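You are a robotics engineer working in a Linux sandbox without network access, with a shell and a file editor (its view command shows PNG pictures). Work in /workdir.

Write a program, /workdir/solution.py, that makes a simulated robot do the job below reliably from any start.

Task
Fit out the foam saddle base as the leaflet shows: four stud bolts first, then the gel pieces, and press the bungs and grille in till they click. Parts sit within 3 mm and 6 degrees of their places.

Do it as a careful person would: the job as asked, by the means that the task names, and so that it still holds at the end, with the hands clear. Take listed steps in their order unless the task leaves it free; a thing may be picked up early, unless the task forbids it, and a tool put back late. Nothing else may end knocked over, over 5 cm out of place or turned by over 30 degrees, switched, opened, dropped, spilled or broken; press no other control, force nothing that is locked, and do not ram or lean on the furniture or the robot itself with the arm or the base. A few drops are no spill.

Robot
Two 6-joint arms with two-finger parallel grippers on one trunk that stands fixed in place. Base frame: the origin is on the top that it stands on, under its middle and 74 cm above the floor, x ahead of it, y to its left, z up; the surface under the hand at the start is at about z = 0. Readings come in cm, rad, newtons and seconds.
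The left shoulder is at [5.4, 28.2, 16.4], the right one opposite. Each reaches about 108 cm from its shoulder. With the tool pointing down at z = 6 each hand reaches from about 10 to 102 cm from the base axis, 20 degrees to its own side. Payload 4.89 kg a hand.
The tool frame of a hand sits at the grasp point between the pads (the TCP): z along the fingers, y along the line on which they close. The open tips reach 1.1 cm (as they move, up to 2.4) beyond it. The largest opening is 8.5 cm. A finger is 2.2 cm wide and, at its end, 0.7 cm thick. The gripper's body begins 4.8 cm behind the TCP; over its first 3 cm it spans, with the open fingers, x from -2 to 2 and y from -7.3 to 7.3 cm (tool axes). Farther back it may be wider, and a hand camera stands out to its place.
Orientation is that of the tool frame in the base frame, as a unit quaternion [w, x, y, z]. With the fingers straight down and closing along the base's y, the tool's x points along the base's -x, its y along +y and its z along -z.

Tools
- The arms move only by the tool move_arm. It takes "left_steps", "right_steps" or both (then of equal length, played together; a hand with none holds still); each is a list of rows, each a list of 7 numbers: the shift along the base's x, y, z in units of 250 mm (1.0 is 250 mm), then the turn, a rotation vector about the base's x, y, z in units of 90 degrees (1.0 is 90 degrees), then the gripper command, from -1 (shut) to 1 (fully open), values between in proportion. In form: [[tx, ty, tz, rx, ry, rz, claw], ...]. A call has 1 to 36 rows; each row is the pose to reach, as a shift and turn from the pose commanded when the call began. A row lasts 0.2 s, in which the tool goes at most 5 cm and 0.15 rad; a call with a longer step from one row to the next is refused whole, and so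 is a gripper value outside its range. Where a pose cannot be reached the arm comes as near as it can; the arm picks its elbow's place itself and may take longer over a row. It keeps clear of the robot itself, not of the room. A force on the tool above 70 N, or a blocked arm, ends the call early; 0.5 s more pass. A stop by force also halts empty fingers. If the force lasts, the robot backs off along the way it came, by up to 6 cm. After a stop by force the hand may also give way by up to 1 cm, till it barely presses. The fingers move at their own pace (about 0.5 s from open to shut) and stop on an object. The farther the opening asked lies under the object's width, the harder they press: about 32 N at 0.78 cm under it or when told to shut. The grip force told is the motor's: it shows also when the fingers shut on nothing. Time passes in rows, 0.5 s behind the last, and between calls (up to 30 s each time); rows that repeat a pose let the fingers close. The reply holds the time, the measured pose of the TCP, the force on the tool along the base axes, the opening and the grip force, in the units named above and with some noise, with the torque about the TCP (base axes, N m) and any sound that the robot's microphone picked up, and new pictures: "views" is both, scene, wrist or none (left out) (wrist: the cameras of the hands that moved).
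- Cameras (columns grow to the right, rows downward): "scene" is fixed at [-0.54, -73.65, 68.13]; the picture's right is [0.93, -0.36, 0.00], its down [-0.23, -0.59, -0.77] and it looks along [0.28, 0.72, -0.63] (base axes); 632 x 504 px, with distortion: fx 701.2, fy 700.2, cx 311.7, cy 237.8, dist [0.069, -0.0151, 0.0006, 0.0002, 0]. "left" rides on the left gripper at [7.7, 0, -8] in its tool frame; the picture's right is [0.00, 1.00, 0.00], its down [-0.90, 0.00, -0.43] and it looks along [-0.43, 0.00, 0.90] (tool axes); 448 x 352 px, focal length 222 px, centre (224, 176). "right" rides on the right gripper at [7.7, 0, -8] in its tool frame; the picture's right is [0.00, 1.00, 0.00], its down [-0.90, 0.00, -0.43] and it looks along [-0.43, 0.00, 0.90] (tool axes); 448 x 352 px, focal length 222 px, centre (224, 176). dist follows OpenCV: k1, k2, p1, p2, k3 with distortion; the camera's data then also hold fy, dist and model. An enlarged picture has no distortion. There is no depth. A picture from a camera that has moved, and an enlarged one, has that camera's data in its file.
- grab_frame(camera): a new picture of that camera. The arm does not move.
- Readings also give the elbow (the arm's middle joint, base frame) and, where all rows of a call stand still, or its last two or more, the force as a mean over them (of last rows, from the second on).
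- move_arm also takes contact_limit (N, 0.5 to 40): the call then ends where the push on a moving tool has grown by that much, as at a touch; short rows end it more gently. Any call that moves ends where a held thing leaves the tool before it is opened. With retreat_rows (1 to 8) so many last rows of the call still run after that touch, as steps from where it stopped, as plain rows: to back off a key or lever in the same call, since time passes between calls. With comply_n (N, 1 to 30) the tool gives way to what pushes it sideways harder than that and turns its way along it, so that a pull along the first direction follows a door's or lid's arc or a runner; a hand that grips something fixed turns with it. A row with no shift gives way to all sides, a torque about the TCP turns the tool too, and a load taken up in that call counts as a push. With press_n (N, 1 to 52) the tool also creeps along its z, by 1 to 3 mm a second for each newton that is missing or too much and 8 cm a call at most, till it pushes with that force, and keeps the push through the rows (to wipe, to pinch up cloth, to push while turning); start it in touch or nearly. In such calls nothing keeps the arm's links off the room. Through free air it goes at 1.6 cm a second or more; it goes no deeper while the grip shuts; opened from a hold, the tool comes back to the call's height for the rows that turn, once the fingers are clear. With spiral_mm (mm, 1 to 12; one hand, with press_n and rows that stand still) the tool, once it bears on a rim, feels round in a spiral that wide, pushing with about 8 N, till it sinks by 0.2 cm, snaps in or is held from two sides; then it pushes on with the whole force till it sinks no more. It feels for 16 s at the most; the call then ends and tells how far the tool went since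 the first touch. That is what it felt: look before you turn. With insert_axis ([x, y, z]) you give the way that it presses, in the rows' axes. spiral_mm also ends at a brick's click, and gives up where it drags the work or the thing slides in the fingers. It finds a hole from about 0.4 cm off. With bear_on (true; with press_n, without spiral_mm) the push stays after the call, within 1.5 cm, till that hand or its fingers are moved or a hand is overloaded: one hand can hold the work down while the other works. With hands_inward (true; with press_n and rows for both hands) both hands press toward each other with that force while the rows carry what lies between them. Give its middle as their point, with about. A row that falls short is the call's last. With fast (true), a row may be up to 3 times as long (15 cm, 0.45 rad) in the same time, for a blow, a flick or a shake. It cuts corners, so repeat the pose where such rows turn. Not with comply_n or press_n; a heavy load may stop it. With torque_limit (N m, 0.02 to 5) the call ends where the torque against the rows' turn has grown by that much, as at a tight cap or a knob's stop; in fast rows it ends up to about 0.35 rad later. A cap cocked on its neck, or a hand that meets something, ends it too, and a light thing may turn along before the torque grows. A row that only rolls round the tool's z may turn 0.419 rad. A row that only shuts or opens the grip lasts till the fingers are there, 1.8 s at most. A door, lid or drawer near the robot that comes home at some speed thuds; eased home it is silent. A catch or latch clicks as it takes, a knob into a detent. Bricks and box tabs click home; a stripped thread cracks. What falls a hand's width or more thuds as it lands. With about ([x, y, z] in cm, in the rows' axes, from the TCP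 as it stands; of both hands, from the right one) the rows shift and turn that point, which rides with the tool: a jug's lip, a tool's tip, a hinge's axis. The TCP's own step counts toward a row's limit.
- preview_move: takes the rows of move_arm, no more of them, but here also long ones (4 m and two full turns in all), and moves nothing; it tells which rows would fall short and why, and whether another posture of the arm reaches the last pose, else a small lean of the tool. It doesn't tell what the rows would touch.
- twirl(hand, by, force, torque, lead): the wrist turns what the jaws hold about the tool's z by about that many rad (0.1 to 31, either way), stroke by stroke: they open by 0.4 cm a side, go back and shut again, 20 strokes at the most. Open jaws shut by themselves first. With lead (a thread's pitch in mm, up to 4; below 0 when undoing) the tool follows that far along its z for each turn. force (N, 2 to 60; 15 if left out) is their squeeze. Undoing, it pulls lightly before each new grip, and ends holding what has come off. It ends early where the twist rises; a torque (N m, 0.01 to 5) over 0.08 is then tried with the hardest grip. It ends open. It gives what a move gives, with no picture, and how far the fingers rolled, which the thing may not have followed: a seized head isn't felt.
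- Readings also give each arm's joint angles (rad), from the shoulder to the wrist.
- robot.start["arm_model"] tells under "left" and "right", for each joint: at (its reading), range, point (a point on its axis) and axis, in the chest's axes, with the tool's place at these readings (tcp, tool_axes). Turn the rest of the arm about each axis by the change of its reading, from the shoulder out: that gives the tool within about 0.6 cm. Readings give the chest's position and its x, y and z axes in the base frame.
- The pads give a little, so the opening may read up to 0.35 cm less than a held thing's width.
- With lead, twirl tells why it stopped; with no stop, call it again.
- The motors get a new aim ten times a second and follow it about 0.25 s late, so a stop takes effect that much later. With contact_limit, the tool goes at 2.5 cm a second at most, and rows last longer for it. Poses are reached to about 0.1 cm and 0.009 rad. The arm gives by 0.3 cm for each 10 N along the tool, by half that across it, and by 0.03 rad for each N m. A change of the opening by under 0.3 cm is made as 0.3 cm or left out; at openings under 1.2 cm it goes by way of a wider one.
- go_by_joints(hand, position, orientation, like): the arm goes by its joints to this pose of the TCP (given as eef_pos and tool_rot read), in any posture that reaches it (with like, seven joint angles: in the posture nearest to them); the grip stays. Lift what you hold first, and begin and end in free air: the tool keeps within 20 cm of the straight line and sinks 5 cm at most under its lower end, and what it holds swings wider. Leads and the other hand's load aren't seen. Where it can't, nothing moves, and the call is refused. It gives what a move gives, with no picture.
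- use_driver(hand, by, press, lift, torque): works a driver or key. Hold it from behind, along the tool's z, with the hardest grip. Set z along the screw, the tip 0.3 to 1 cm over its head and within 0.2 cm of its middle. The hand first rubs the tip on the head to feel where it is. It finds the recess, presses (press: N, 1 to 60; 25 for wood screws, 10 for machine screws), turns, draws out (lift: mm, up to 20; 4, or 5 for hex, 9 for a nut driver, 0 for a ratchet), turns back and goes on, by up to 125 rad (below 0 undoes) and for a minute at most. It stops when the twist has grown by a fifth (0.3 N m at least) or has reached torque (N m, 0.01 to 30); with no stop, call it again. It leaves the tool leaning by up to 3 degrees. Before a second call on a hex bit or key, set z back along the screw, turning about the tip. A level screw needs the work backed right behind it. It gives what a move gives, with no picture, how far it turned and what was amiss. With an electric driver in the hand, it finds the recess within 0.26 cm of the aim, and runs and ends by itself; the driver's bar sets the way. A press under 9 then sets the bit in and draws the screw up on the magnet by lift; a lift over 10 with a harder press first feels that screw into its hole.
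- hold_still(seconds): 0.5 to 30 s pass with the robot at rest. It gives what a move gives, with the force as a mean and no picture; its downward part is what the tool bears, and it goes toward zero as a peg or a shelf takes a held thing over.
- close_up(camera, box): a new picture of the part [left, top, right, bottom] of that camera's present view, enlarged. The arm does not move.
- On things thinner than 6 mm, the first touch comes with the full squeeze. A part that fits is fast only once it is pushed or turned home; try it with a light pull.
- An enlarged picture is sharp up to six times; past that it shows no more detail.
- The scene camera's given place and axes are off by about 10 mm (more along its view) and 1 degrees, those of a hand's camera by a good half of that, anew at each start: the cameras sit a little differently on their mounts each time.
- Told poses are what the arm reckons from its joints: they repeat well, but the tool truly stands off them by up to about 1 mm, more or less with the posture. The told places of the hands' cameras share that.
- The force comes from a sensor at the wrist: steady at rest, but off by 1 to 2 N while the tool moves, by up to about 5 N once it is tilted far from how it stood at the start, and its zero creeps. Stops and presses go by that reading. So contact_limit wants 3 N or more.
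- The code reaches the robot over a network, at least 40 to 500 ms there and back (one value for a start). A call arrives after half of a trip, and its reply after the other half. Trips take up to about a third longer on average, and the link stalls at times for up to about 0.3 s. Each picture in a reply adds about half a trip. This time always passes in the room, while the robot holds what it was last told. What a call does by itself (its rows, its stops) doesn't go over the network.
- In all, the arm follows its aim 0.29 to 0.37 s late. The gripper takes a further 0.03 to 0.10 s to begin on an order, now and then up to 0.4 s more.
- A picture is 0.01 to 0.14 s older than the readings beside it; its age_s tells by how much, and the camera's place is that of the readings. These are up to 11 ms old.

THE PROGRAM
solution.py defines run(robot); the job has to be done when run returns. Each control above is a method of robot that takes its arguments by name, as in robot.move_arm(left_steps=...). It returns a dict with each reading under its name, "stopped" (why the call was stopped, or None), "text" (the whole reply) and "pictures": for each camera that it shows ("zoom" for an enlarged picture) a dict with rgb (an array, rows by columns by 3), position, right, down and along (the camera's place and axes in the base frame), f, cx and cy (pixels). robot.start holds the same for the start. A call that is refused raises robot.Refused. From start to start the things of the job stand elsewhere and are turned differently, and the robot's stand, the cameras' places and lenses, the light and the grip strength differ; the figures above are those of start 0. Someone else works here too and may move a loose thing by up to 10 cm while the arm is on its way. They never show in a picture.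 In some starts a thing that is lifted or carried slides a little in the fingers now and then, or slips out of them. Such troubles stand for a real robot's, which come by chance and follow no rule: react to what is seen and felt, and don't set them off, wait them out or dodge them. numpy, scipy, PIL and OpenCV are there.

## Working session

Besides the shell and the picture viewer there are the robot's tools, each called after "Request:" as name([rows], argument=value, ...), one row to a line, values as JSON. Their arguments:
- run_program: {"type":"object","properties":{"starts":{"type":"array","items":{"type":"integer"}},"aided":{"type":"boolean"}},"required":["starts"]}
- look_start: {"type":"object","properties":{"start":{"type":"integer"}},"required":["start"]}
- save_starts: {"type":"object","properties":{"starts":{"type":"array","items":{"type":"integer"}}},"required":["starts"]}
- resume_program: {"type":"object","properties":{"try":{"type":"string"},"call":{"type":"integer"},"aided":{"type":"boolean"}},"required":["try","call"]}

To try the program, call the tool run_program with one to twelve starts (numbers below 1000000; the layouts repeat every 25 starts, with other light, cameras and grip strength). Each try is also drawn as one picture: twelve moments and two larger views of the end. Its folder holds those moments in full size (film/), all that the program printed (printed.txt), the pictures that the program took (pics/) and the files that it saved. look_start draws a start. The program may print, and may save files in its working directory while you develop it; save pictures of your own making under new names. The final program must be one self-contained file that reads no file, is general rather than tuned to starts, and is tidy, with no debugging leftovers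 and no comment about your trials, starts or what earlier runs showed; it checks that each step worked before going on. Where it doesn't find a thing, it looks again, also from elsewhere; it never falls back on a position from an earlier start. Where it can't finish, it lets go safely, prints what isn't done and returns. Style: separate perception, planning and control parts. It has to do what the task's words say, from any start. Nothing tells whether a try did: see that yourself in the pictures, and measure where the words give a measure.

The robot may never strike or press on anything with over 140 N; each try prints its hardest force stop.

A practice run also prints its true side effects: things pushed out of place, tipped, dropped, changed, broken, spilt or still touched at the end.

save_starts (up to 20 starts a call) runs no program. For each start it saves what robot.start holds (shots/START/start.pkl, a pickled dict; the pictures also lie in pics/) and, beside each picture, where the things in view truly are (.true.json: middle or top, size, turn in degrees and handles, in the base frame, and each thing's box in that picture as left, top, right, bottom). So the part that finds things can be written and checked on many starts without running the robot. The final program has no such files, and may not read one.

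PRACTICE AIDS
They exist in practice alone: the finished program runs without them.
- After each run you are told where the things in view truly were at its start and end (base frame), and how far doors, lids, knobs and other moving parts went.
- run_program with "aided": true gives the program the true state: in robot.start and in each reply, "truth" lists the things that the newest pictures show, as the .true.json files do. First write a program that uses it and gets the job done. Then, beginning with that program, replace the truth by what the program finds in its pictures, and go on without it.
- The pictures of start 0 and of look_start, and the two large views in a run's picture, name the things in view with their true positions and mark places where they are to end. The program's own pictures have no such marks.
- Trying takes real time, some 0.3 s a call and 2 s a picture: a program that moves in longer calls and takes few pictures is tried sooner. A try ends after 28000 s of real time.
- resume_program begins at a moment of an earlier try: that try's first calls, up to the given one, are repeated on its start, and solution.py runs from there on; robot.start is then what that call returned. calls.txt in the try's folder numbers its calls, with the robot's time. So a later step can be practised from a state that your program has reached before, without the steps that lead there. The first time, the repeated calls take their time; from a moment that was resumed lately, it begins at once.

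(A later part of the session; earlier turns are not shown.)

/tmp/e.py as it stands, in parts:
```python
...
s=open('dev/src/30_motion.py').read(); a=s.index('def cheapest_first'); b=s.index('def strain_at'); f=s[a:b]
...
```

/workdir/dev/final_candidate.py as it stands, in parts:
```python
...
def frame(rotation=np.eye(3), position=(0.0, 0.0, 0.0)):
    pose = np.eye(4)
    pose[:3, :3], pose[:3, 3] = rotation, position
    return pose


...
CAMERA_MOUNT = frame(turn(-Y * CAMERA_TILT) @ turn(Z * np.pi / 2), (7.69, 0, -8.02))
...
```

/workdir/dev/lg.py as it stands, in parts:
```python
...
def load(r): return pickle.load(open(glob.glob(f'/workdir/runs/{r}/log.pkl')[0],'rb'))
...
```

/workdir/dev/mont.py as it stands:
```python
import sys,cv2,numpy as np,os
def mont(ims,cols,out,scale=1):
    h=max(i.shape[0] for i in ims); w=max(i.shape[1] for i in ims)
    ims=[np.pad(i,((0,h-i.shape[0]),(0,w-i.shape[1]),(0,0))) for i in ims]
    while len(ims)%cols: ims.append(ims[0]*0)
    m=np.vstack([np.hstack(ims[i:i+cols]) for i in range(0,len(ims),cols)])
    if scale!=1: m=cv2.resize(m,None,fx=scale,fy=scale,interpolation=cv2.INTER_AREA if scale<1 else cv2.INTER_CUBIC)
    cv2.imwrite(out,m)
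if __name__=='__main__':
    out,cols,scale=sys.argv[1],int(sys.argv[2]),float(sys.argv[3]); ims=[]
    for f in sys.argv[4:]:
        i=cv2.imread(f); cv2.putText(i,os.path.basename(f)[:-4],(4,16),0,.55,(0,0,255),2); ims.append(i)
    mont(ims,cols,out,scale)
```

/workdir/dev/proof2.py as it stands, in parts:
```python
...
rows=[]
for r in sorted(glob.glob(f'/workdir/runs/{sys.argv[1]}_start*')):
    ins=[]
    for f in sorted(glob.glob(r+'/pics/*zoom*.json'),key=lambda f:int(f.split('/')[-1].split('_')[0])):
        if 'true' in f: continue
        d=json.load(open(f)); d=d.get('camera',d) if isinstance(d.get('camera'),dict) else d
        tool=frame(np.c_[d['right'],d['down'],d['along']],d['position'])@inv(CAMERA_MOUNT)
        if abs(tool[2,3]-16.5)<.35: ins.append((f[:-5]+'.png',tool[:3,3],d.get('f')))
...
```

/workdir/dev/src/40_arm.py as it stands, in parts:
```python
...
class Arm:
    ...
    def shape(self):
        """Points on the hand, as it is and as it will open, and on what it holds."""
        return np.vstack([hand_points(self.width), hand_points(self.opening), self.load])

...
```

```bash
cd /workdir; cat runs/039_start2000/printed.txt; ls runs/039_start2000; grep -n "cannot get at" -B25 -A6 solution.py | head -170
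```

```text
vent grille: the right hand cannot get at the part; looking again
vent grille: the right hand cannot get at the part; looking again
vent grille: the right hand cannot get at the part; looking again
All parts are fitted.
calls.txt
film
film.png
pics
printed.txt
solution.py
1890-        What lies on the saddle goes first.  What seems out of reach may yet get a closer look.
1891-        """
1892-        ranked = []
1893-        for part, arm in product(self.bench.spares(self.kind), self.bench.arms):
1894-            offset = part.middle - arm.linkage.base
1895-            cost, yaw = 30 - norm(offset) / 10, bearing(offset)
1896-            grasp = next(self.grasp_choices(arm, part), None)
1897-            if grasp:
1898-                cost, yaw = grasp.cost, yaw_of(grasp.pose)
1899-            cost += sum(1 + (other is arm) for other, at in self.setbacks
1900-                        if norm(at - part.middle) < 2)
1901-            cost += (arm is not self.arm) + 10 * max(0.5 - part.quality, 0)
1902-            in_the_way = part.quality > CERTAIN and part.middle[2] > SADDLE_TOP - POCKET_DEPTH
1903-            ranked.append((cost - 15 * in_the_way, (part, arm, yaw)))
1904-        return cheapest_first(ranked)
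1905-
1906-    def pick(self, part):
1907-        """Take hold of the part.  Returns the grasp in which it is held."""
1908-        arm, terrain = self.arm, self.bench.terrain()
1909-        for grasp in self.grasp_choices(arm, part):
1910-            before = backed_off(grasp.pose, APPROACH)
1911-            way = arm.route(before, terrain, [grasp.pose, shifted(grasp.pose, Z * APPROACH)])
1912-            if way:
1913-                break
1914-        else:
1915:            raise Trouble(f"the {arm.name} hand cannot get at the part")
1916-        arm.opening = grasp.opening
1917-        arm.travel(way)
1918-        if not still_there(arm.look(part.middle, self.kind.size + 3), part, self.bench.terrain([])):
1919-            raise Trouble("the part is no longer where it was")
1920-        grasp = self.take(grasp)
1921-        self.bench.loose.remove(part)
--
1942-        arm.lower(self.bench.terrain())
1943-        arm.release()
1944-        grasp = self.take(top_grasp(kind, stand, straightened(arm.aim)[:3, :3]))
1945-        arm.travel([shifted(arm.aim, Z * HOP)], 1)
1946-        self.measure_hold(grasp)
1947-        return grasp
1948-
1949-    def measure_hold(self, grasp):
1950-        """See how the part sits in the fingers now."""
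1951-        picture = self.arm.look(self.kind.middle(self.arm.pose @ grasp.hold), self.kind.size + 2)
1952-        part = fit_held(picture, self.kind, grasp.hold)
1953-        if part.quality > POSSIBLE:
1954-            self.hold = inv(picture.tool) @ part.pose
1955-            self.arm.load = place(self.hold, self.kind.corners)
1956-
1957-    def insert(self, grasp):
1958-        """Lower the held part into its recess, as far as the fingers allow, and let it go."""
1959-        arm, bench, terrain, depth = self.arm, self.bench, self.bench.terrain(), self.seat.depth
1960-        for goal in placements(arm.linkage, self.seat, grasp, terrain):
1961-            home = bench.saddle @ goal @ inv(grasp.hold)
1962-            above, inside = shifted(home, Z * (depth + HOVER)), shifted(home, Z * self.kind.guided)
1963-            way = arm.route(straightened(above), terrain, [above, inside])
1964-            if way:
1965-                break
1966-        else:
1967:            raise Trouble(f"the {arm.name} hand cannot get at the seat")
1968-        for offsets in PECKS:
1969-            arm.travel(way)
1970-            self.measure_hold(grasp)
1971-            held = Part(self.kind, arm.pose @ self.hold)
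1972-            bench.track_saddle(place(bench.saddle @ goal, Z * depth), held.solids)
1973-            if self.kind.caught_at_mouth and offsets is PECKS[0]:
```

```bash
cd /workdir/dev; cat > proof.py <<'EOF'
from lg import *
import json
rows=[]
for r in sorted(glob.glob(f'/workdir/runs/{sys.argv[1]}_start*')):
    ins=[]
    for f in sorted(glob.glob(r+'/pics/*zoom*.json'),key=lambda f:int(f.split('/')[-1].split('_')[0])):
        if 'true' in f: continue
        d=json.load(open(f)); d=d.get('camera',d) if isinstance(d.get('camera'),dict) else d
        tool=frame(np.c_[d['right'],d['down'],d['along']],d['position'])@inv(CAMERA_MOUNT)
        if abs(tool[2,3]-16.5)<.35: ins.append((f[:-5]+'.png',tool[:3,3],int(f.split('/')[-1].split('_')[0])))
    nums={i[2] for i in ins}
    ins=[i for i in ins if i[2]-1 not in nums and i[2]+1 not in nums]
    ims=[]
    for f,_,_ in ins[:4]+ins[-7:]:
        im=cv2.imread(f); h,w=im.shape[:2]; k=int(h*.3); ims.append(cv2.resize(im[h//2-k:h//2+k,w//2-k:w//2+k],(124,124),interpolation=cv2.INTER_AREA))
    row=np.hstack(ims); cv2.putText(row,r[-4:],(2,14),0,.5,(0,0,255),2); rows.append(row); print(r[-4:],len(ins),end='; ')
cv2.imwrite('/workdir/view/proof%s.png'%sys.argv[1],np.vstack(rows))
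EOF
python3 proof.py 039
```

```text
2000 18; 2001 18; 2002 18; 2003 18; 2004 18; 2005 18; 2006 18; 2007 18; 2008 18; 2009 18; 2010 18; 2011 18; 
```

View /workdir/view/proof039.png

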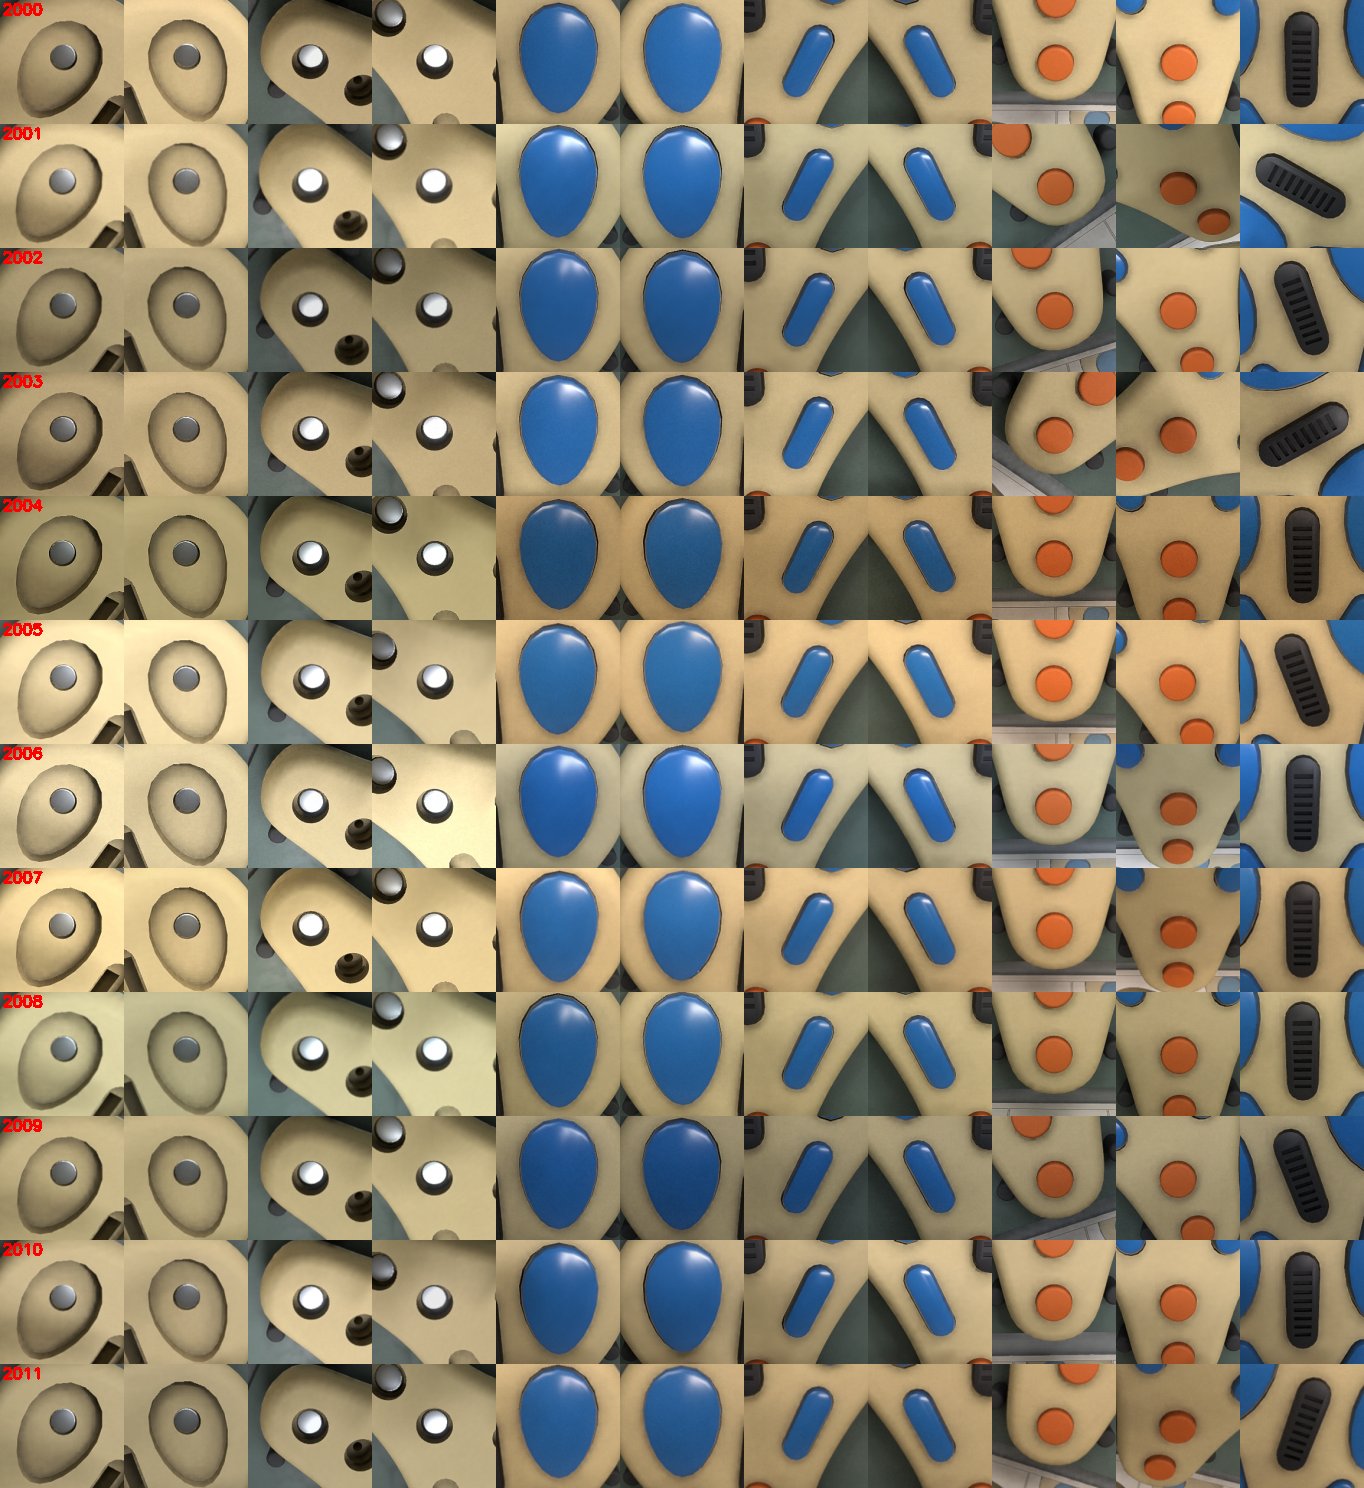

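```bash
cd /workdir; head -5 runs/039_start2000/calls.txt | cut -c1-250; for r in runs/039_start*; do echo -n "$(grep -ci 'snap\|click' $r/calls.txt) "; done
```

```text
1 0.2 s preview_move
2 3.2 s move_arm
3 3.5 s preview_move
4 5.7 s move_arm
5 6.0 s preview_move
0 0 0 0 0 0 0 0 0 0 0 0 
```

Request:
run_program(starts=[2012,2013,2014,2015,2016,2017,2018,2019,2020,2021,2022,2023])

```text
start 2012: the program ran to its end; ended at 920 s after 544 calls; force stops 0; side effects: none; picture: runs/040_start2012/film.png
truly, at the start (base frame, cm): stud bolt middle [24.0, 29.0, 3.6], turned -90.0 degrees; stud bolt middle [20.1, 35.2, 3.6], turned 17.0 degrees; stud bolt middle [29.0, 29.0, 3.6], turned -90.0 degrees; stud bolt middle [29.0, 34.0, 3.6], turned -90.0 degrees; large gel pad middle [18.7, -6.3, 1.8], turned 129.0 degrees; large gel pad middle [29.6, -20.1, 2.0], turned 97.0 degrees; slim gel strip middle [46.0, -8.9, 2.0], turned -89.0 degrees; slim gel strip middle [38.9, -19.7, 2.0], turned 47.0 degrees; orange bung middle [36.5, 27.0, 2.0], turned -90.0 degrees; orange bung middle [43.2, 37.2, 2.0], turned 157.0 degrees; vent grille middle [45.0, 27.0, 2.0], turned -75.0 degrees; gel leaflet middle [63.0, 10.0, 13.3], turned -90.0 degrees; foam saddle base middle [36.2, 10.0, 5.2], turned -90.0 degrees; gel work board middle [35.5, 10.0, 2.3], turned -90.0 degrees; yellow cloth middle [37.6, 58.2, 1.8], its own corners [[26.0, 54.4, 0.1], [35.1, 57.7, 0.1], [49.4, 67.6, 0.1], [38.7, 53.6, 5.5]], 21% lying open
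truly, at the end (base frame, cm): stud bolt middle [46.3, 10.4, 4.0], turned -21.0 degrees; stud bolt middle [27.9, 15.3, 4.0], turned -168.0 degrees; large gel pad middle [28.9, 15.3, 7.3], turned -90.0 degrees; large gel pad middle [29.0, 4.9, 7.3], turned -89.0 degrees; slim gel strip middle [36.4, 13.9, 7.3], turned -114.0 degrees; slim gel strip middle [36.6, 6.5, 7.3], turned 117.0 degrees; orange bung middle [46.3, 10.4, 7.3], turned -3.0 degrees; orange bung middle [42.1, 10.3, 7.3], turned -72.0 degrees; vent grille middle [31.2, 10.1, 7.3], turned -89.0 degrees
rear nose stud bolt: the part slipped out of the fingers; looking again
right large gel pad: the part slipped out of the fingers; looking again
rear bung: the part slipped out of the fingers; looking again
All parts are fitted.

start 2013: the program ran to its end; ended at 826 s after 490 calls; force stops 0; side effects: none; picture: runs/040_start2013/film.png
truly, at the start (base frame, cm): stud bolt middle [24.0, 19.0, 3.6], turned -90.0 degrees; stud bolt middle [19.2, 23.5, 1.4], turned -95.0 degrees; stud bolt middle [29.0, 19.0, 3.6], turned -90.0 degrees; stud bolt middle [29.0, 24.0, 3.6], turned -90.0 degrees; large gel pad middle [25.5, -17.0, 2.0], turned -70.0 degrees; large gel pad middle [29.3, -31.7, 1.8], turned -78.0 degrees; slim gel strip middle [42.1, -16.2, 2.0], turned -156.0 degrees; slim gel strip middle [37.0, -22.0, 2.0], turned -102.0 degrees; orange bung middle [36.5, 17.0, 2.0], turned -90.0 degrees; orange bung middle [47.8, 27.5, 2.0], turned 97.0 degrees; vent grille middle [40.9, 18.5, 2.0], turned -173.0 degrees; gel leaflet middle [63.3, 11.4, 13.3], turned -91.0 degrees; yellow cloth middle [37.6, 48.2, 1.8], its own corners [[26.0, 44.4, 0.1], [35.1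, 47.7, 0.1], [49.4, 57.6, 0.1], [38.7, 43.6, 5.5]], 21% lying open; foam saddle base middle [36.2, 0.0, 5.2], turned -90.0 degrees
truly, at the end (base frame, cm): large gel pad middle [28.8, 5.3, 7.3], turned -91.0 degrees; large gel pad middle [28.7, -5.1, 7.3], turned -91.0 degrees; slim gel strip middle [36.3, -3.7, 7.3], turned -64.0 degrees; slim gel strip middle [36.4, 3.7, 7.3], turned -116.0 degrees; orange bung middle [46.1, -0.1, 7.3], turned 161.0 degrees; orange bung middle [41.9, -0.1, 7.3], turned -21.0 degrees; vent grille middle [31.0, 0.0, 7.3], turned -91.0 degrees
left large gel pad: the part is no longer where it was; looking again
All parts are fitted.

start 2014: the program ran to its end; ended at 715 s after 431 calls; force stops 0; side effects: none; picture: runs/040_start2014/film.png
truly, at the start (base frame, cm): stud bolt middle [24.7, 18.8, 3.6], turned -62.0 degrees; stud bolt middle [19.7, 30.0, 3.6], turned 161.0 degrees; stud bolt middle [29.0, 24.0, 3.6], turned -90.0 degrees; stud bolt middle [29.0, 29.0, 3.6], turned -90.0 degrees; large gel pad middle [26.6, -25.5, 2.0], turned 4.0 degrees; slim gel strip middle [47.7, -14.5, 2.0], turned -19.0 degrees; slim gel strip middle [36.4, -18.6, 2.0], turned -172.0 degrees; orange bung middle [41.4, 22.4, 2.0], turned 139.0 degrees; orange bung middle [42.0, 34.2, 2.0], turned 55.0 degrees; vent grille middle [47.7, 21.5, 2.0], turned -96.0 degrees; gel leaflet middle [63.1, 8.1, 13.3], turned -90.0 degrees; yellow cloth middle [37.6, 53.2, 1.8], its own corners [[26.0, 49.4, 0.1], [35.1, 52.7, 0.1], [49.4, 62.6, 0.1], [38.7, 48.6, 5.5]], 21% lying open; foam saddle base middle [36.2, 5.0, 5.2], turned -90.0 degrees; gel work board middle [35.5, 5.0, 2.3], turned -90.0 degrees
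truly, at the end (base frame, cm): large gel pad middle [28.7, -0.2, 7.3], turned -90.0 degrees; large gel pad middle [28.6, 10.2, 7.3], turned -90.0 degrees; slim gel strip middle [36.2, 1.2, 7.3], turned 115.0 degrees; slim gel strip middle [36.3, 8.7, 7.3], turned -116.0 degrees; orange bung middle [41.8, 4.9, 7.3], turned 33.0 degrees; orange bung middle [46.0, 4.9, 7.3], turned -79.0 degrees; vent grille middle [30.9, 5.0, 7.3], turned -89.0 degrees
All parts are fitted.

start 2015: the program ran to its end; ended at 804 s after 456 calls; force stops 0; side effects: none; picture: runs/040_start2015/film.png
truly, at the start (base frame, cm): stud bolt middle [24.0, 19.0, 3.6], turned -90.0 degrees; stud bolt middle [15.1, 25.3, 2.4], turned -21.0 degrees; stud bolt middle [29.0, 19.0, 3.6], turned -90.0 degrees; stud bolt middle [29.0, 24.0, 3.6], turned -90.0 degrees; large gel pad middle [14.4, -16.9, 0.8], turned 82.0 degrees; large gel pad middle [28.1, -26.8, 2.0], turned 78.0 degrees; slim gel strip middle [46.8, -18.2, 2.0], turned 54.0 degrees; slim gel strip middle [37.0, -22.0, 2.0], turned -102.0 degrees; orange bung middle [38.8, 16.9, 2.0], turned 167.0 degrees; orange bung middle [34.5, 23.0, 2.0], turned -3.0 degrees; vent grille middle [45.0, 17.0, 2.0], turned -75.0 degrees; gel leaflet middle [63.9, -3.7, 13.3], turned -90.0 degrees; foam saddle base middle [36.2, 0.0, 5.2], turned -90.0 degrees; gel work board middle [35.5, 0.0, 2.3], turned -90.0 degrees; yellow cloth middle [37.6, 48.2, 1.8], its own corners [[26.0, 44.4, 0.1], [35.1, 47.7, 0.1], [49.4, 57.7, 0.1], [38.6, 43.6, 5.5]], 21% lying open
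truly, at the end (base frame, cm): large gel pad middle [28.8, -5.2, 7.3], turned -91.0 degrees; large gel pad middle [28.8, 5.2, 7.3], turned -91.0 degrees; slim gel strip middle [36.4, -3.7, 7.3], turned 116.0 degrees; slim gel strip middle [36.4, 3.7, 7.3], turned -116.0 degrees; orange bung middle [46.2, -0.1, 7.3], turned 68.0 degrees; orange bung middle [42.0, -0.1, 7.3], turned -114.0 degrees; vent grille middle [31.1, 0.0, 7.3], turned -90.0 degrees
right large gel pad: the part is no longer where it was; looking again
All parts are fitted.

start 2016: the program ran to its end; ended at 764 s after 462 calls; force stops 0; side effects: none; picture: runs/040_start2016/film.png
truly, at the start (base frame, cm): stud bolt middle [24.0, 19.0, 3.6], turned -90.0 degrees; stud bolt middle [16.6, 21.5, 2.4], turned 34.0 degrees; stud bolt middle [29.0, 19.0, 3.6], turned -90.0 degrees; stud bolt middle [29.0, 24.0, 3.6], turned -90.0 degrees; large gel pad middle [21.9, -17.0, 2.0], turned 7.0 degrees; large gel pad middle [16.7, -29.1, 1.5], turned 88.0 degrees; slim gel strip middle [46.4, -14.7, 2.0], turned 135.0 degrees; slim gel strip middle [37.0, -22.0, 2.0], turned -102.0 degrees; orange bung middle [36.5, 17.0, 2.0], turned -90.0 degrees; orange bung middle [33.6, 21.7, 2.0], turned -65.0 degrees; vent grille middle [47.5, 13.7, 2.0], turned -97.0 degrees; gel leaflet middle [63.0, 1.5, 13.3], turned -90.0 degrees; yellow cloth middle [37.6, 48.2, 1.8], its own corners [[26.0, 44.4, 0.1], [35.1, 47.7, 0.1], [49.4, 57.6, 0.1], [38.7, 43.6, 5.5]], 21% lying open; foam saddle base middle [36.2, 0.0, 5.2], turned -90.0 degrees; gel work board middle [35.5, 0.0, 2.3], turned -90.0 degrees
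truly, at the end (base frame, cm): large gel pad middle [28.6, -5.3, 7.3], turned -90.0 degrees; large gel pad middle [28.7, 5.2, 7.3], turned -90.0 degrees; slim gel strip middle [36.2, -3.8, 7.3], turned 116.0 degrees; slim gel strip middle [36.3, 3.6, 7.3], turned -117.0 degrees; orange bung middle [46.0, -0.1, 7.3], turned 160.0 degrees; orange bung middle [41.8, -0.1, 7.3], turned 171.0 degrees; vent grille middle [30.9, 0.0, 7.3], turned -91.0 degrees
left large gel pad: the part slipped out of the fingers; looking again
All parts are fitted.

start 2017: the program ran to its end; ended at 870 s after 488 calls; force stops 0; side effects: none; picture: runs/040_start2017/film.png
truly, at the start (base frame, cm): stud bolt middle [20.1, 21.4, 3.6], turned -33.0 degrees; stud bolt middle [29.3, 15.5, 3.6], turned 164.0 degrees; stud bolt middle [29.0, 24.0, 3.6], turned -90.0 degrees; large gel pad middle [16.7, -9.3, 1.4], turned -56.0 degrees; large gel pad middle [25.6, -30.3, 2.0], turned -29.0 degrees; slim gel strip middle [38.0, -16.6, 2.0], turned -170.0 degrees; slim gel strip middle [37.1, -33.5, 1.0], turned -70.0 degrees; orange bung middle [36.5, 17.0, 2.0], turned -90.0 degrees; orange bung middle [38.7, 23.8, 2.0], turned -161.0 degrees; vent grille middle [45.0, 17.0, 2.0], turned -75.0 degrees; gel leaflet middle [63.0, 0.0, 13.3], turned -90.0 degrees; foam saddle base middle [36.2, 0.0, 5.2], turned -90.0 degrees; gel work board middle [35.5, 0.0, 2.3], turned -90.0 degrees; yellow cloth middle [37.6, 48.2, 1.8], its own corners [[26.0, 44.4, 0.1], [35.1, 47.7, 0.1], [49.4, 57.7, 0.1], [38.6, 43.6, 5.5]], 21% lying open
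truly, at the end (base frame, cm): large gel pad middle [28.8, 5.4, 7.3], turned -91.0 degrees; large gel pad middle [28.7, -5.1, 7.3], turned -90.0 degrees; slim gel strip middle [36.3, 3.8, 7.3], turned -116.0 degrees; slim gel strip middle [36.3, -3.6, 7.3], turned 116.0 degrees; orange bung middle [41.9, 0.1, 7.3], turned -28.0 degrees; orange bung middle [46.1, 0.1, 7.3], turned -98.0 degrees; vent grille middle [31.0, 0.1, 7.3], turned -90.0 degrees
right large gel pad: the part is no longer where it was; looking again
All parts are fitted.

start 2018: the program ran to its end; ended at 717 s after 440 calls; force stops 0; side effects: none; picture: runs/040_start2018/film.png
truly, at the start (base frame, cm): stud bolt middle [19.0, 14.0, 3.6], turned -90.0 degrees; stud bolt middle [16.2, 20.5, 3.6], turned -26.0 degrees; stud bolt middle [24.0, 14.0, 3.6], turned -90.0 degrees; stud bolt middle [24.0, 19.0, 3.6], turned -90.0 degrees; large gel pad middle [23.8, -23.6, 2.0], turned -169.0 degrees; large gel pad middle [10.2, -29.2, 0.8], turned -169.0 degrees; slim gel strip middle [35.3, -20.1, 2.0], turned 151.0 degrees; slim gel strip middle [31.0, -37.8, 1.5], turned -17.0 degrees; orange bung middle [31.5, 12.0, 2.0], turned -90.0 degrees; orange bung middle [34.1, 22.2, 2.0], turned -65.0 degrees; vent grille middle [44.0, 10.4, 2.0], turned -160.0 degrees; gel leaflet middle [58.0, 1.2, 13.3], turned -90.0 degrees; foam saddle base middle [31.2, -5.0, 5.2], turned -90.0 degrees; gel work board middle [30.5, -5.0, 2.3], turned -90.0 degrees; yellow cloth middle [32.6, 43.2, 1.8], its own corners [[21.0, 39.4, 0.1], [30.1, 42.7, 0.1], [44.4, 52.6, 0.1], [33.7, 38.6, 5.5]], 21% lying open
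truly, at the end (base frame, cm): large gel pad middle [23.7, 0.2, 7.3], turned -90.0 degrees; large gel pad middle [23.7, -10.2, 7.3], turned -90.0 degrees; slim gel strip middle [31.3, -1.4, 7.3], turned -116.0 degrees; slim gel strip middle [31.3, -8.7, 7.3], turned 116.0 degrees; orange bung middle [36.9, -5.1, 7.3], turned 156.0 degrees; orange bung middle [41.1, -5.1, 7.3], turned 168.0 degrees; vent grille middle [26.0, -5.0, 7.3], turned -90.0 degrees
All parts are fitted.

start 2019: the program ran to its end; ended at 884 s after 433 calls; force stops 0; side effects: none; picture: runs/040_start2019/film.png
truly, at the start (base frame, cm): stud bolt middle [17.6, 15.0, 2.4], turned 68.0 degrees; stud bolt middle [16.8, 25.8, 2.4], turned 46.0 degrees; stud bolt middle [29.0, 19.0, 3.6], turned -90.0 degrees; stud bolt middle [29.0, 24.0, 3.6], turned -90.0 degrees; large gel pad middle [16.7, -11.9, 1.5], turned -69.0 degrees; large gel pad middle [22.3, -28.1, 2.0], turned -154.0 degrees; slim gel strip middle [40.9, -14.7, 2.0], turned 3.0 degrees; slim gel strip middle [37.9, -28.0, 2.0], turned 125.0 degrees; orange bung middle [38.4, 14.0, 2.0], turned -66.0 degrees; orange bung middle [39.0, 24.5, 2.0], turned -36.0 degrees; vent grille middle [47.2, 15.7, 2.0], turned 43.0 degrees; gel leaflet middle [63.1, -0.4, 13.3], turned -89.0 degrees; foam saddle base middle [36.2, 0.0, 5.2], turned -90.0 degrees; gel work board middle [35.5, 0.0, 2.3], turned -90.0 degrees; yellow cloth middle [37.6, 48.2, 1.8], its own corners [[26.0, 44.4, 0.1], [35.1, 47.7, 0.1], [49.4, 57.7, 0.1], [38.6, 43.6, 5.5]], 21% lying open
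truly, at the end (base frame, cm): large gel pad middle [28.7, 5.2, 7.3], turned -90.0 degrees; large gel pad middle [28.7, -5.2, 7.3], turned -91.0 degrees; slim gel strip middle [36.3, 3.7, 7.3], turned 64.0 degrees; slim gel strip middle [36.3, -3.7, 7.3], turned -64.0 degrees; orange bung middle [41.9, -0.1, 7.3], turned 161.0 degrees; orange bung middle [46.1, -0.1, 7.3], turned -154.0 degrees; vent grille middle [31.0, 0.0, 7.3], turned 90.0 degrees
All parts are fitted.

start 2020: the program ran to its end; ended at 699 s after 433 calls; force stops 0; side effects: none; picture: runs/040_start2020/film.png
truly, at the start (base frame, cm): stud bolt middle [24.0, 19.0, 3.6], turned -90.0 degrees; stud bolt middle [24.0, 24.0, 3.6], turned -90.0 degrees; stud bolt middle [30.2, 14.2, 3.6], turned -97.0 degrees; stud bolt middle [29.0, 24.0, 3.6], turned -90.0 degrees; large gel pad middle [14.3, -11.1, 0.8], turned -165.0 degrees; large gel pad middle [20.5, -29.2, 2.0], turned 36.0 degrees; slim gel strip middle [38.3, -18.2, 2.0], turned 31.0 degrees; slim gel strip middle [38.3, -25.8, 2.0], turned 42.0 degrees; orange bung middle [36.5, 17.0, 2.0], turned -90.0 degrees; orange bung middle [39.7, 22.1, 2.0], turned -4.0 degrees; vent grille middle [45.6, 15.4, 2.0], turned 63.0 degrees; gel leaflet middle [63.0, 1.1, 13.3], turned -91.0 degrees; foam saddle base middle [36.2, 0.0, 5.2], turned -90.0 degrees; gel work board middle [35.5, 0.0, 2.3], turned -90.0 degrees
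truly, at the end (base frame, cm): large gel pad middle [28.6, -5.0, 7.3], turned -90.0 degrees; large gel pad middle [28.8, 5.3, 7.3], turned -91.0 degrees; slim gel strip middle [36.3, -3.7, 7.3], turned 115.0 degrees; slim gel strip middle [36.3, 3.8, 7.3], turned 63.0 degrees; orange bung middle [41.9, 0.0, 7.3], turned 175.0 degrees; orange bung middle [46.1, 0.0, 7.3], turned -128.0 degrees; vent grille middle [31.0, 0.2, 7.3], turned 90.0 degrees
All parts are fitted.

start 2021: the program ran to its end; ended at 815 s after 437 calls; force stops 0; side effects: none; picture: runs/040_start2021/film.png
truly, at the start (base frame, cm): stud bolt middle [24.0, 19.0, 3.6], turned -90.0 degrees; stud bolt middle [16.7, 21.9, 2.4], turned 60.0 degrees; stud bolt middle [29.0, 19.0, 3.6], turned -90.0 degrees; stud bolt middle [29.0, 24.0, 3.6], turned -90.0 degrees; large gel pad middle [15.4, -6.9, 0.8], turned 66.0 degrees; large gel pad middle [21.8, -30.8, 2.0], turned -50.0 degrees; slim gel strip middle [41.9, -14.3, 2.0], turned -102.0 degrees; slim gel strip middle [38.5, -26.7, 2.0], turned 36.0 degrees; orange bung middle [36.5, 17.0, 2.0], turned -90.0 degrees; orange bung middle [42.7, 27.9, 2.0], turned 59.0 degrees; vent grille middle [41.4, 15.7, 2.0], turned -172.0 degrees; gel leaflet middle [63.4, -1.6, 13.3], turned -89.0 degrees; foam saddle base middle [36.2, 0.0, 5.2], turned -90.0 degrees; gel work board middle [35.5, 0.0, 2.3], turned -90.0 degrees; yellow cloth middle [37.6, 48.2, 1.8], its own corners [[26.0, 44.4, 0.1], [35.1, 47.7, 0.1], [49.4, 57.6, 0.1], [38.7, 43.6, 5.5]], 21% lying open
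truly, at the end (base frame, cm): large gel pad middle [28.6, -5.2, 7.3], turned -90.0 degrees; large gel pad middle [28.7, 5.2, 7.3], turned -90.0 degrees; slim gel strip middle [36.3, -3.8, 7.3], turned -64.0 degrees; slim gel strip middle [36.3, 3.6, 7.3], turned 64.0 degrees; orange bung middle [46.1, -0.1, 7.3], turned 167.0 degrees; orange bung middle [41.9, -0.1, 7.3], turned -66.0 degrees; vent grille middle [31.0, 0.0, 7.3], turned -90.0 degrees
All parts are fitted.

start 2022: the program ran to its end; ended at 748 s after 427 calls; force stops 0; side effects: none; picture: runs/040_start2022/film.png
truly, at the start (base frame, cm): stud bolt middle [24.6, 20.2, 3.6], turned 117.0 degrees; stud bolt middle [18.2, 29.3, 2.4], turned 97.0 degrees; stud bolt middle [29.0, 24.0, 3.6], turned -90.0 degrees; stud bolt middle [29.0, 29.0, 3.6], turned -90.0 degrees; slim gel strip middle [41.2, -13.0, 2.0], turned -86.0 degrees; slim gel strip middle [37.2, -21.8, 2.0], turned 151.0 degrees; orange bung middle [38.5, 21.2, 2.0], turned -122.0 degrees; orange bung middle [34.4, 30.8, 2.0], turned -161.0 degrees; vent grille middle [45.0, 22.0, 2.0], turned -75.0 degrees; gel leaflet middle [63.2, 3.9, 13.3], turned -91.0 degrees; foam saddle base middle [36.2, 5.0, 5.2], turned -90.0 degrees; gel work board middle [35.5, 5.0, 2.3], turned -90.0 degrees; yellow cloth middle [37.6, 53.2, 1.8], its own corners [[26.0, 49.4, 0.1], [35.1, 52.7, 0.1], [49.4, 62.6, 0.1], [38.7, 48.6, 5.5]], 21% lying open
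truly, at the end (base frame, cm): large gel pad middle [28.7, 10.3, 7.3], turned -90.0 degrees; large gel pad middle [28.7, -0.1, 7.3], turned -89.0 degrees; slim gel strip middle [36.2, 1.4, 7.3], turned -64.0 degrees; slim gel strip middle [36.2, 8.8, 7.3], turned 64.0 degrees; orange bung middle [41.9, 5.1, 7.3], turned -27.0 degrees; orange bung middle [46.1, 5.1, 7.3], turned -55.0 degrees; vent grille middle [31.0, 5.1, 7.3], turned -90.0 degrees
All parts are fitted.

start 2023: the program ran to its end; ended at 890 s after 478 calls; force stops 0; side effects: none; picture: runs/040_start2023/film.png
truly, at the start (base frame, cm): stud bolt middle [15.7, 17.5, 3.6], turned -4.0 degrees; stud bolt middle [12.1, 21.0, 0.6], turned 93.0 degrees; stud bolt middle [23.7, 16.1, 3.6], turned 91.0 degrees; stud bolt middle [24.0, 24.0, 3.6], turned -90.0 degrees; large gel pad middle [14.2, -18.1, 2.0], turned 99.0 degrees; large gel pad middle [24.2, -27.3, 2.0], turned -3.0 degrees; slim gel strip middle [34.6, -16.1, 2.0], turned -20.0 degrees; slim gel strip middle [32.1, -27.3, 2.0], turned 75.0 degrees; orange bung middle [31.5, 17.0, 2.0], turned -90.0 degrees; orange bung middle [38.9, 27.5, 2.0], turned 28.0 degrees; vent grille middle [40.0, 17.0, 2.0], turned -75.0 degrees; gel leaflet middle [58.7, -0.8, 13.3], turned -89.0 degrees; yellow cloth middle [32.6, 48.2, 1.8], its own corners [[21.0, 44.4, 0.1], [30.1, 47.7, 0.1], [44.4, 57.6, 0.1], [33.7, 43.6, 5.5]], 21% lying open; foam saddle base middle [31.2, 0.0, 5.2], turned -90.0 degrees; gel work board middle [30.5, 0.0, 2.3], turned -90.0 degrees
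truly, at the end (base frame, cm): large gel pad middle [23.6, -5.3, 7.3], turned -90.0 degrees; large gel pad middle [23.7, 5.3, 7.3], turned -90.0 degrees; slim gel strip middle [31.2, -3.7, 7.3], turned 115.0 degrees; slim gel strip middle [31.3, 3.7, 7.3], turned 64.0 degrees; orange bung middle [41.1, -0.1, 7.3], turned 143.0 degrees; orange bung middle [36.9, -0.1, 7.3], turned -107.0 degrees; vent grille middle [26.0, 0.0, 7.3], turned -90.0 degrees
All parts are fitted.
```

```bash
cd /workdir/dev; python3 proof.py 040; echo; cat > meas040.py <<'EOF'
import numpy as np
E={2012:[(28.9,15.3,-90),(29.0,4.9,-89),(36.4,13.9,-114),(36.6,6.5,117),(46.3,10.4,None),(42.1,10.3,None),(31.2,10.1,-89)],
2013:[(28.8,5.3,-91),(28.7,-5.1,-91),(36.4,3.7,-116),(36.3,-3.7,-64),(46.1,-.1,None),(41.9,-.1,None),(31,0,-91)],
2014:[(28.6,10.2,-90),(28.7,-.2,-90),(36.3,8.7,-116),(36.2,1.2,115),(46,4.9,None),(41.8,4.9,None),(30.9,5,-89)],
2015:[(28.8,5.2,-91),(28.8,-5.2,-91),(36.4,3.7,-116),(36.4,-3.7,116),(46.2,-.1,None),(42,-.1,None),(31.1,0,-90)],
2016:[(28.7,5.2,-90),(28.6,-5.3,-90),(36.3,3.6,-117),(36.2,-3.8,116),(46,-.1,None),(41.8,-.1,None),(30.9,0,-91)],
2017:[(28.8,5.4,-91),(28.7,-5.1,-90),(36.3,3.8,-116),(36.3,-3.6,116),(46.1,.1,None),(41.9,.1,None),(31,.1,-90)],
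2018:[(23.7,.2,-90),(23.7,-10.2,-90),(31.3,-1.4,-116),(31.3,-8.7,116),(41.1,-5.1,None),(36.9,-5.1,None),(26,-5,-90)],
2019:[(28.7,5.2,-90),(28.7,-5.2,-91),(36.3,3.7,64),(36.3,-3.7,-64),(46.1,-.1,None),(41.9,-.1,None),(31,0,90)],
2020:[(28.8,5.3,-91),(28.6,-5,-90),(36.3,3.8,63),(36.3,-3.7,115),(46.1,0,None),(41.9,0,None),(31,.2,90)],
2021:[(28.7,5.2,-90),(28.6,-5.2,-90),(36.3,3.6,64),(36.3,-3.8,-64),(46.1,-.1,None),(41.9,-.1,None),(31,0,-90)],
2022:[(28.7,10.3,-90),(28.7,-.1,-89),(36.2,8.8,64),(36.2,1.4,-64),(46.1,5.1,None),(41.9,5.1,None),(31,5.1,-90)],
2023:[(23.7,5.3,-90),(23.6,-5.3,-90),(31.3,3.7,64),(31.2,-3.7,115),(41.1,-.1,None),(36.9,-.1,None),(26,0,-90)]}
M=np.array([(-6.2,5.2),(-6.2,-5.2),(1.4,3.7),(1.4,-3.7),(11.2,0),(7,0),(-3.9,0)]);A=[0,0,-26,26,None,None,0];P=[360,360,180,180,0,0,180]
for s,e in E.items():
    p=np.array([x[:2] for x in e]); a=(M-M.mean(0))@[1,1j]; b=(p-p.mean(0))@[1,1j]
    th=np.angle((b*a.conj()).sum()); d=abs(b-a*np.exp(1j*th))
    da=[abs((x[2]+90-np.degrees(th)-k+q/2)%q-q/2) for x,k,q in zip(e,A,P) if k is not None]
    print(s,'max off %.1f mm'%(10*d.max()),'max turn %.1f deg'%max(da))
EOF
python3 meas040.py; cd ..; md5sum solution.py runs/040_start2012/solution.py runs/039_start2000/solution.py; grep -n "open(\|pickle\|truth\|imwrite\|imread" solution.py
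```

```text
2012 20; 2013 18; 2014 18; 2015 18; 2016 18; 2017 18; 2018 18; 2019 18; 2020 18; 2021 18; 2022 18; 2023 18; 
2012 max off 0.7 mm max turn 1.0 deg
2013 max off 0.6 mm max turn 0.7 deg
2014 max off 1.0 mm max turn 1.3 deg
2015 max off 0.4 mm max turn 0.7 deg
2016 max off 0.7 mm max turn 0.7 deg
2017 max off 0.9 mm max turn 0.8 deg
2018 max off 0.6 mm max turn 0.3 deg
2019 max off 0.4 mm max turn 0.7 deg
2020 max off 0.9 mm max turn 0.6 deg
2021 max off 0.5 mm max turn 0.4 deg
2022 max off 0.7 mm max turn 1.0 deg
2023 max off 1.3 mm max turn 0.6 deg
7849638c2d80287b95309ef22aea9d19  solution.py
7849638c2d80287b95309ef22aea9d19  runs/040_start2012/solution.py
7849638c2d80287b95309ef22aea9d19  runs/039_start2000/solution.py
```

View /workdir/view/proof040.png

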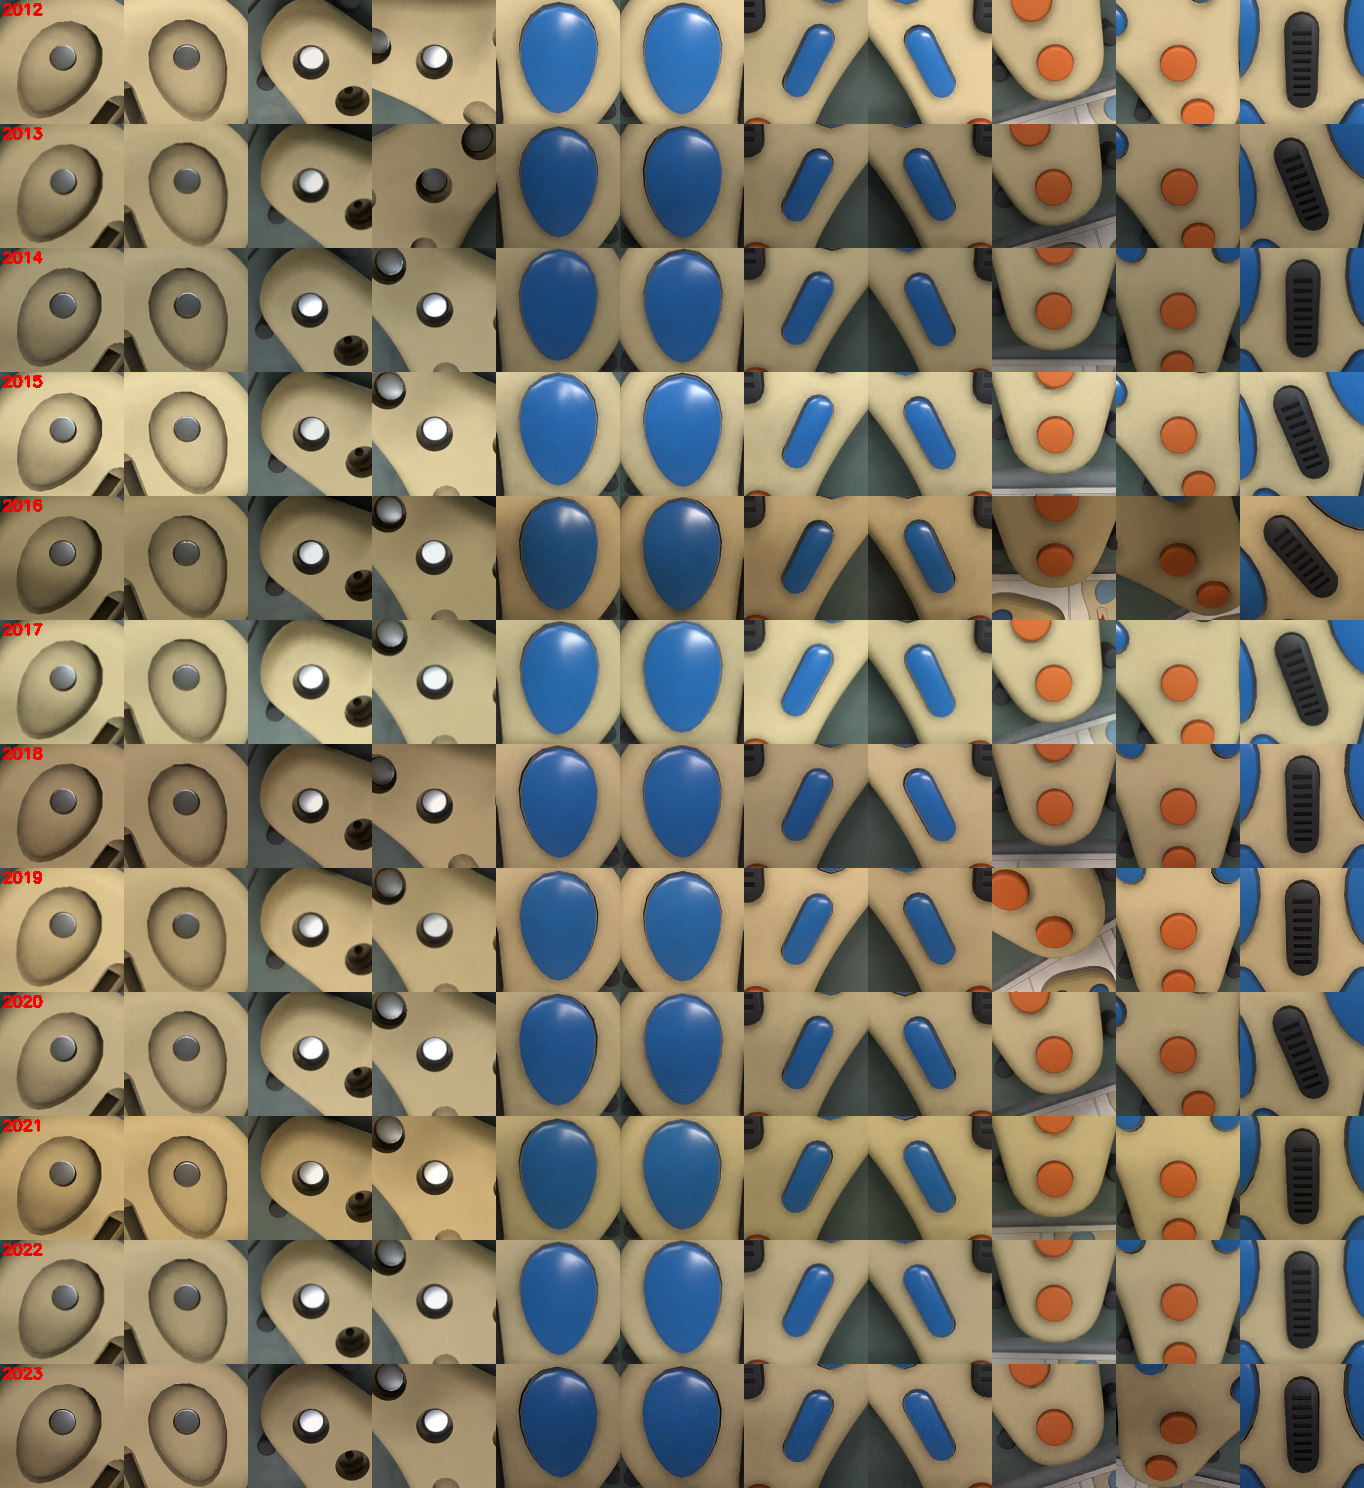

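```bash
cd /workdir; grep -v "All parts are fitted" runs/039_*/printed.txt runs/040_*/printed.txt | sed 's/runs\///; s/\/printed.txt//'; grep -l "All parts are fitted" runs/039_*/printed.txt runs/040_*/printed.txt | wc -l
```

```text
039_start2000:vent grille: the right hand cannot get at the part; looking again
039_start2000:vent grille: the right hand cannot get at the part; looking again
039_start2000:vent grille: the right hand cannot get at the part; looking again
039_start2002:front bung: the part slipped out of the fingers; looking again
039_start2005:left large gel pad: the part slipped out of the fingers; looking again
039_start2006:right slim gel strip: the part is no longer where it was; looking again
039_start2007:left slim gel strip: the part is no longer where it was; looking again
039_start2008:left large gel pad: the part slipped out of the fingers; looking again
039_start2008:left slim gel strip: the part slipped out of the fingers; looking again
039_start2009:rear bung: the part is no longer where it was; looking again
039_start2010:rear bung: the part is no longer where it was; looking again
039_start2011:left slim gel strip: the part is no longer where it was; looking again
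039_start2011:vent grille: the part slipped out of the fingers; looking again
040_start2012:rear nose stud bolt: the part slipped out of the fingers; looking again
040_start2012:right large gel pad: the part slipped out of the fingers; looking again
040_start2012:rear bung: the part slipped out of the fingers; looking again
040_start2013:left large gel pad: the part is no longer where it was; looking again
040_start2015:right large gel pad: the part is no longer where it was; looking again
040_start2016:left large gel pad: the part slipped out of the fingers; looking again
040_start2017:right large gel pad: the part is no longer where it was; looking again
24
```

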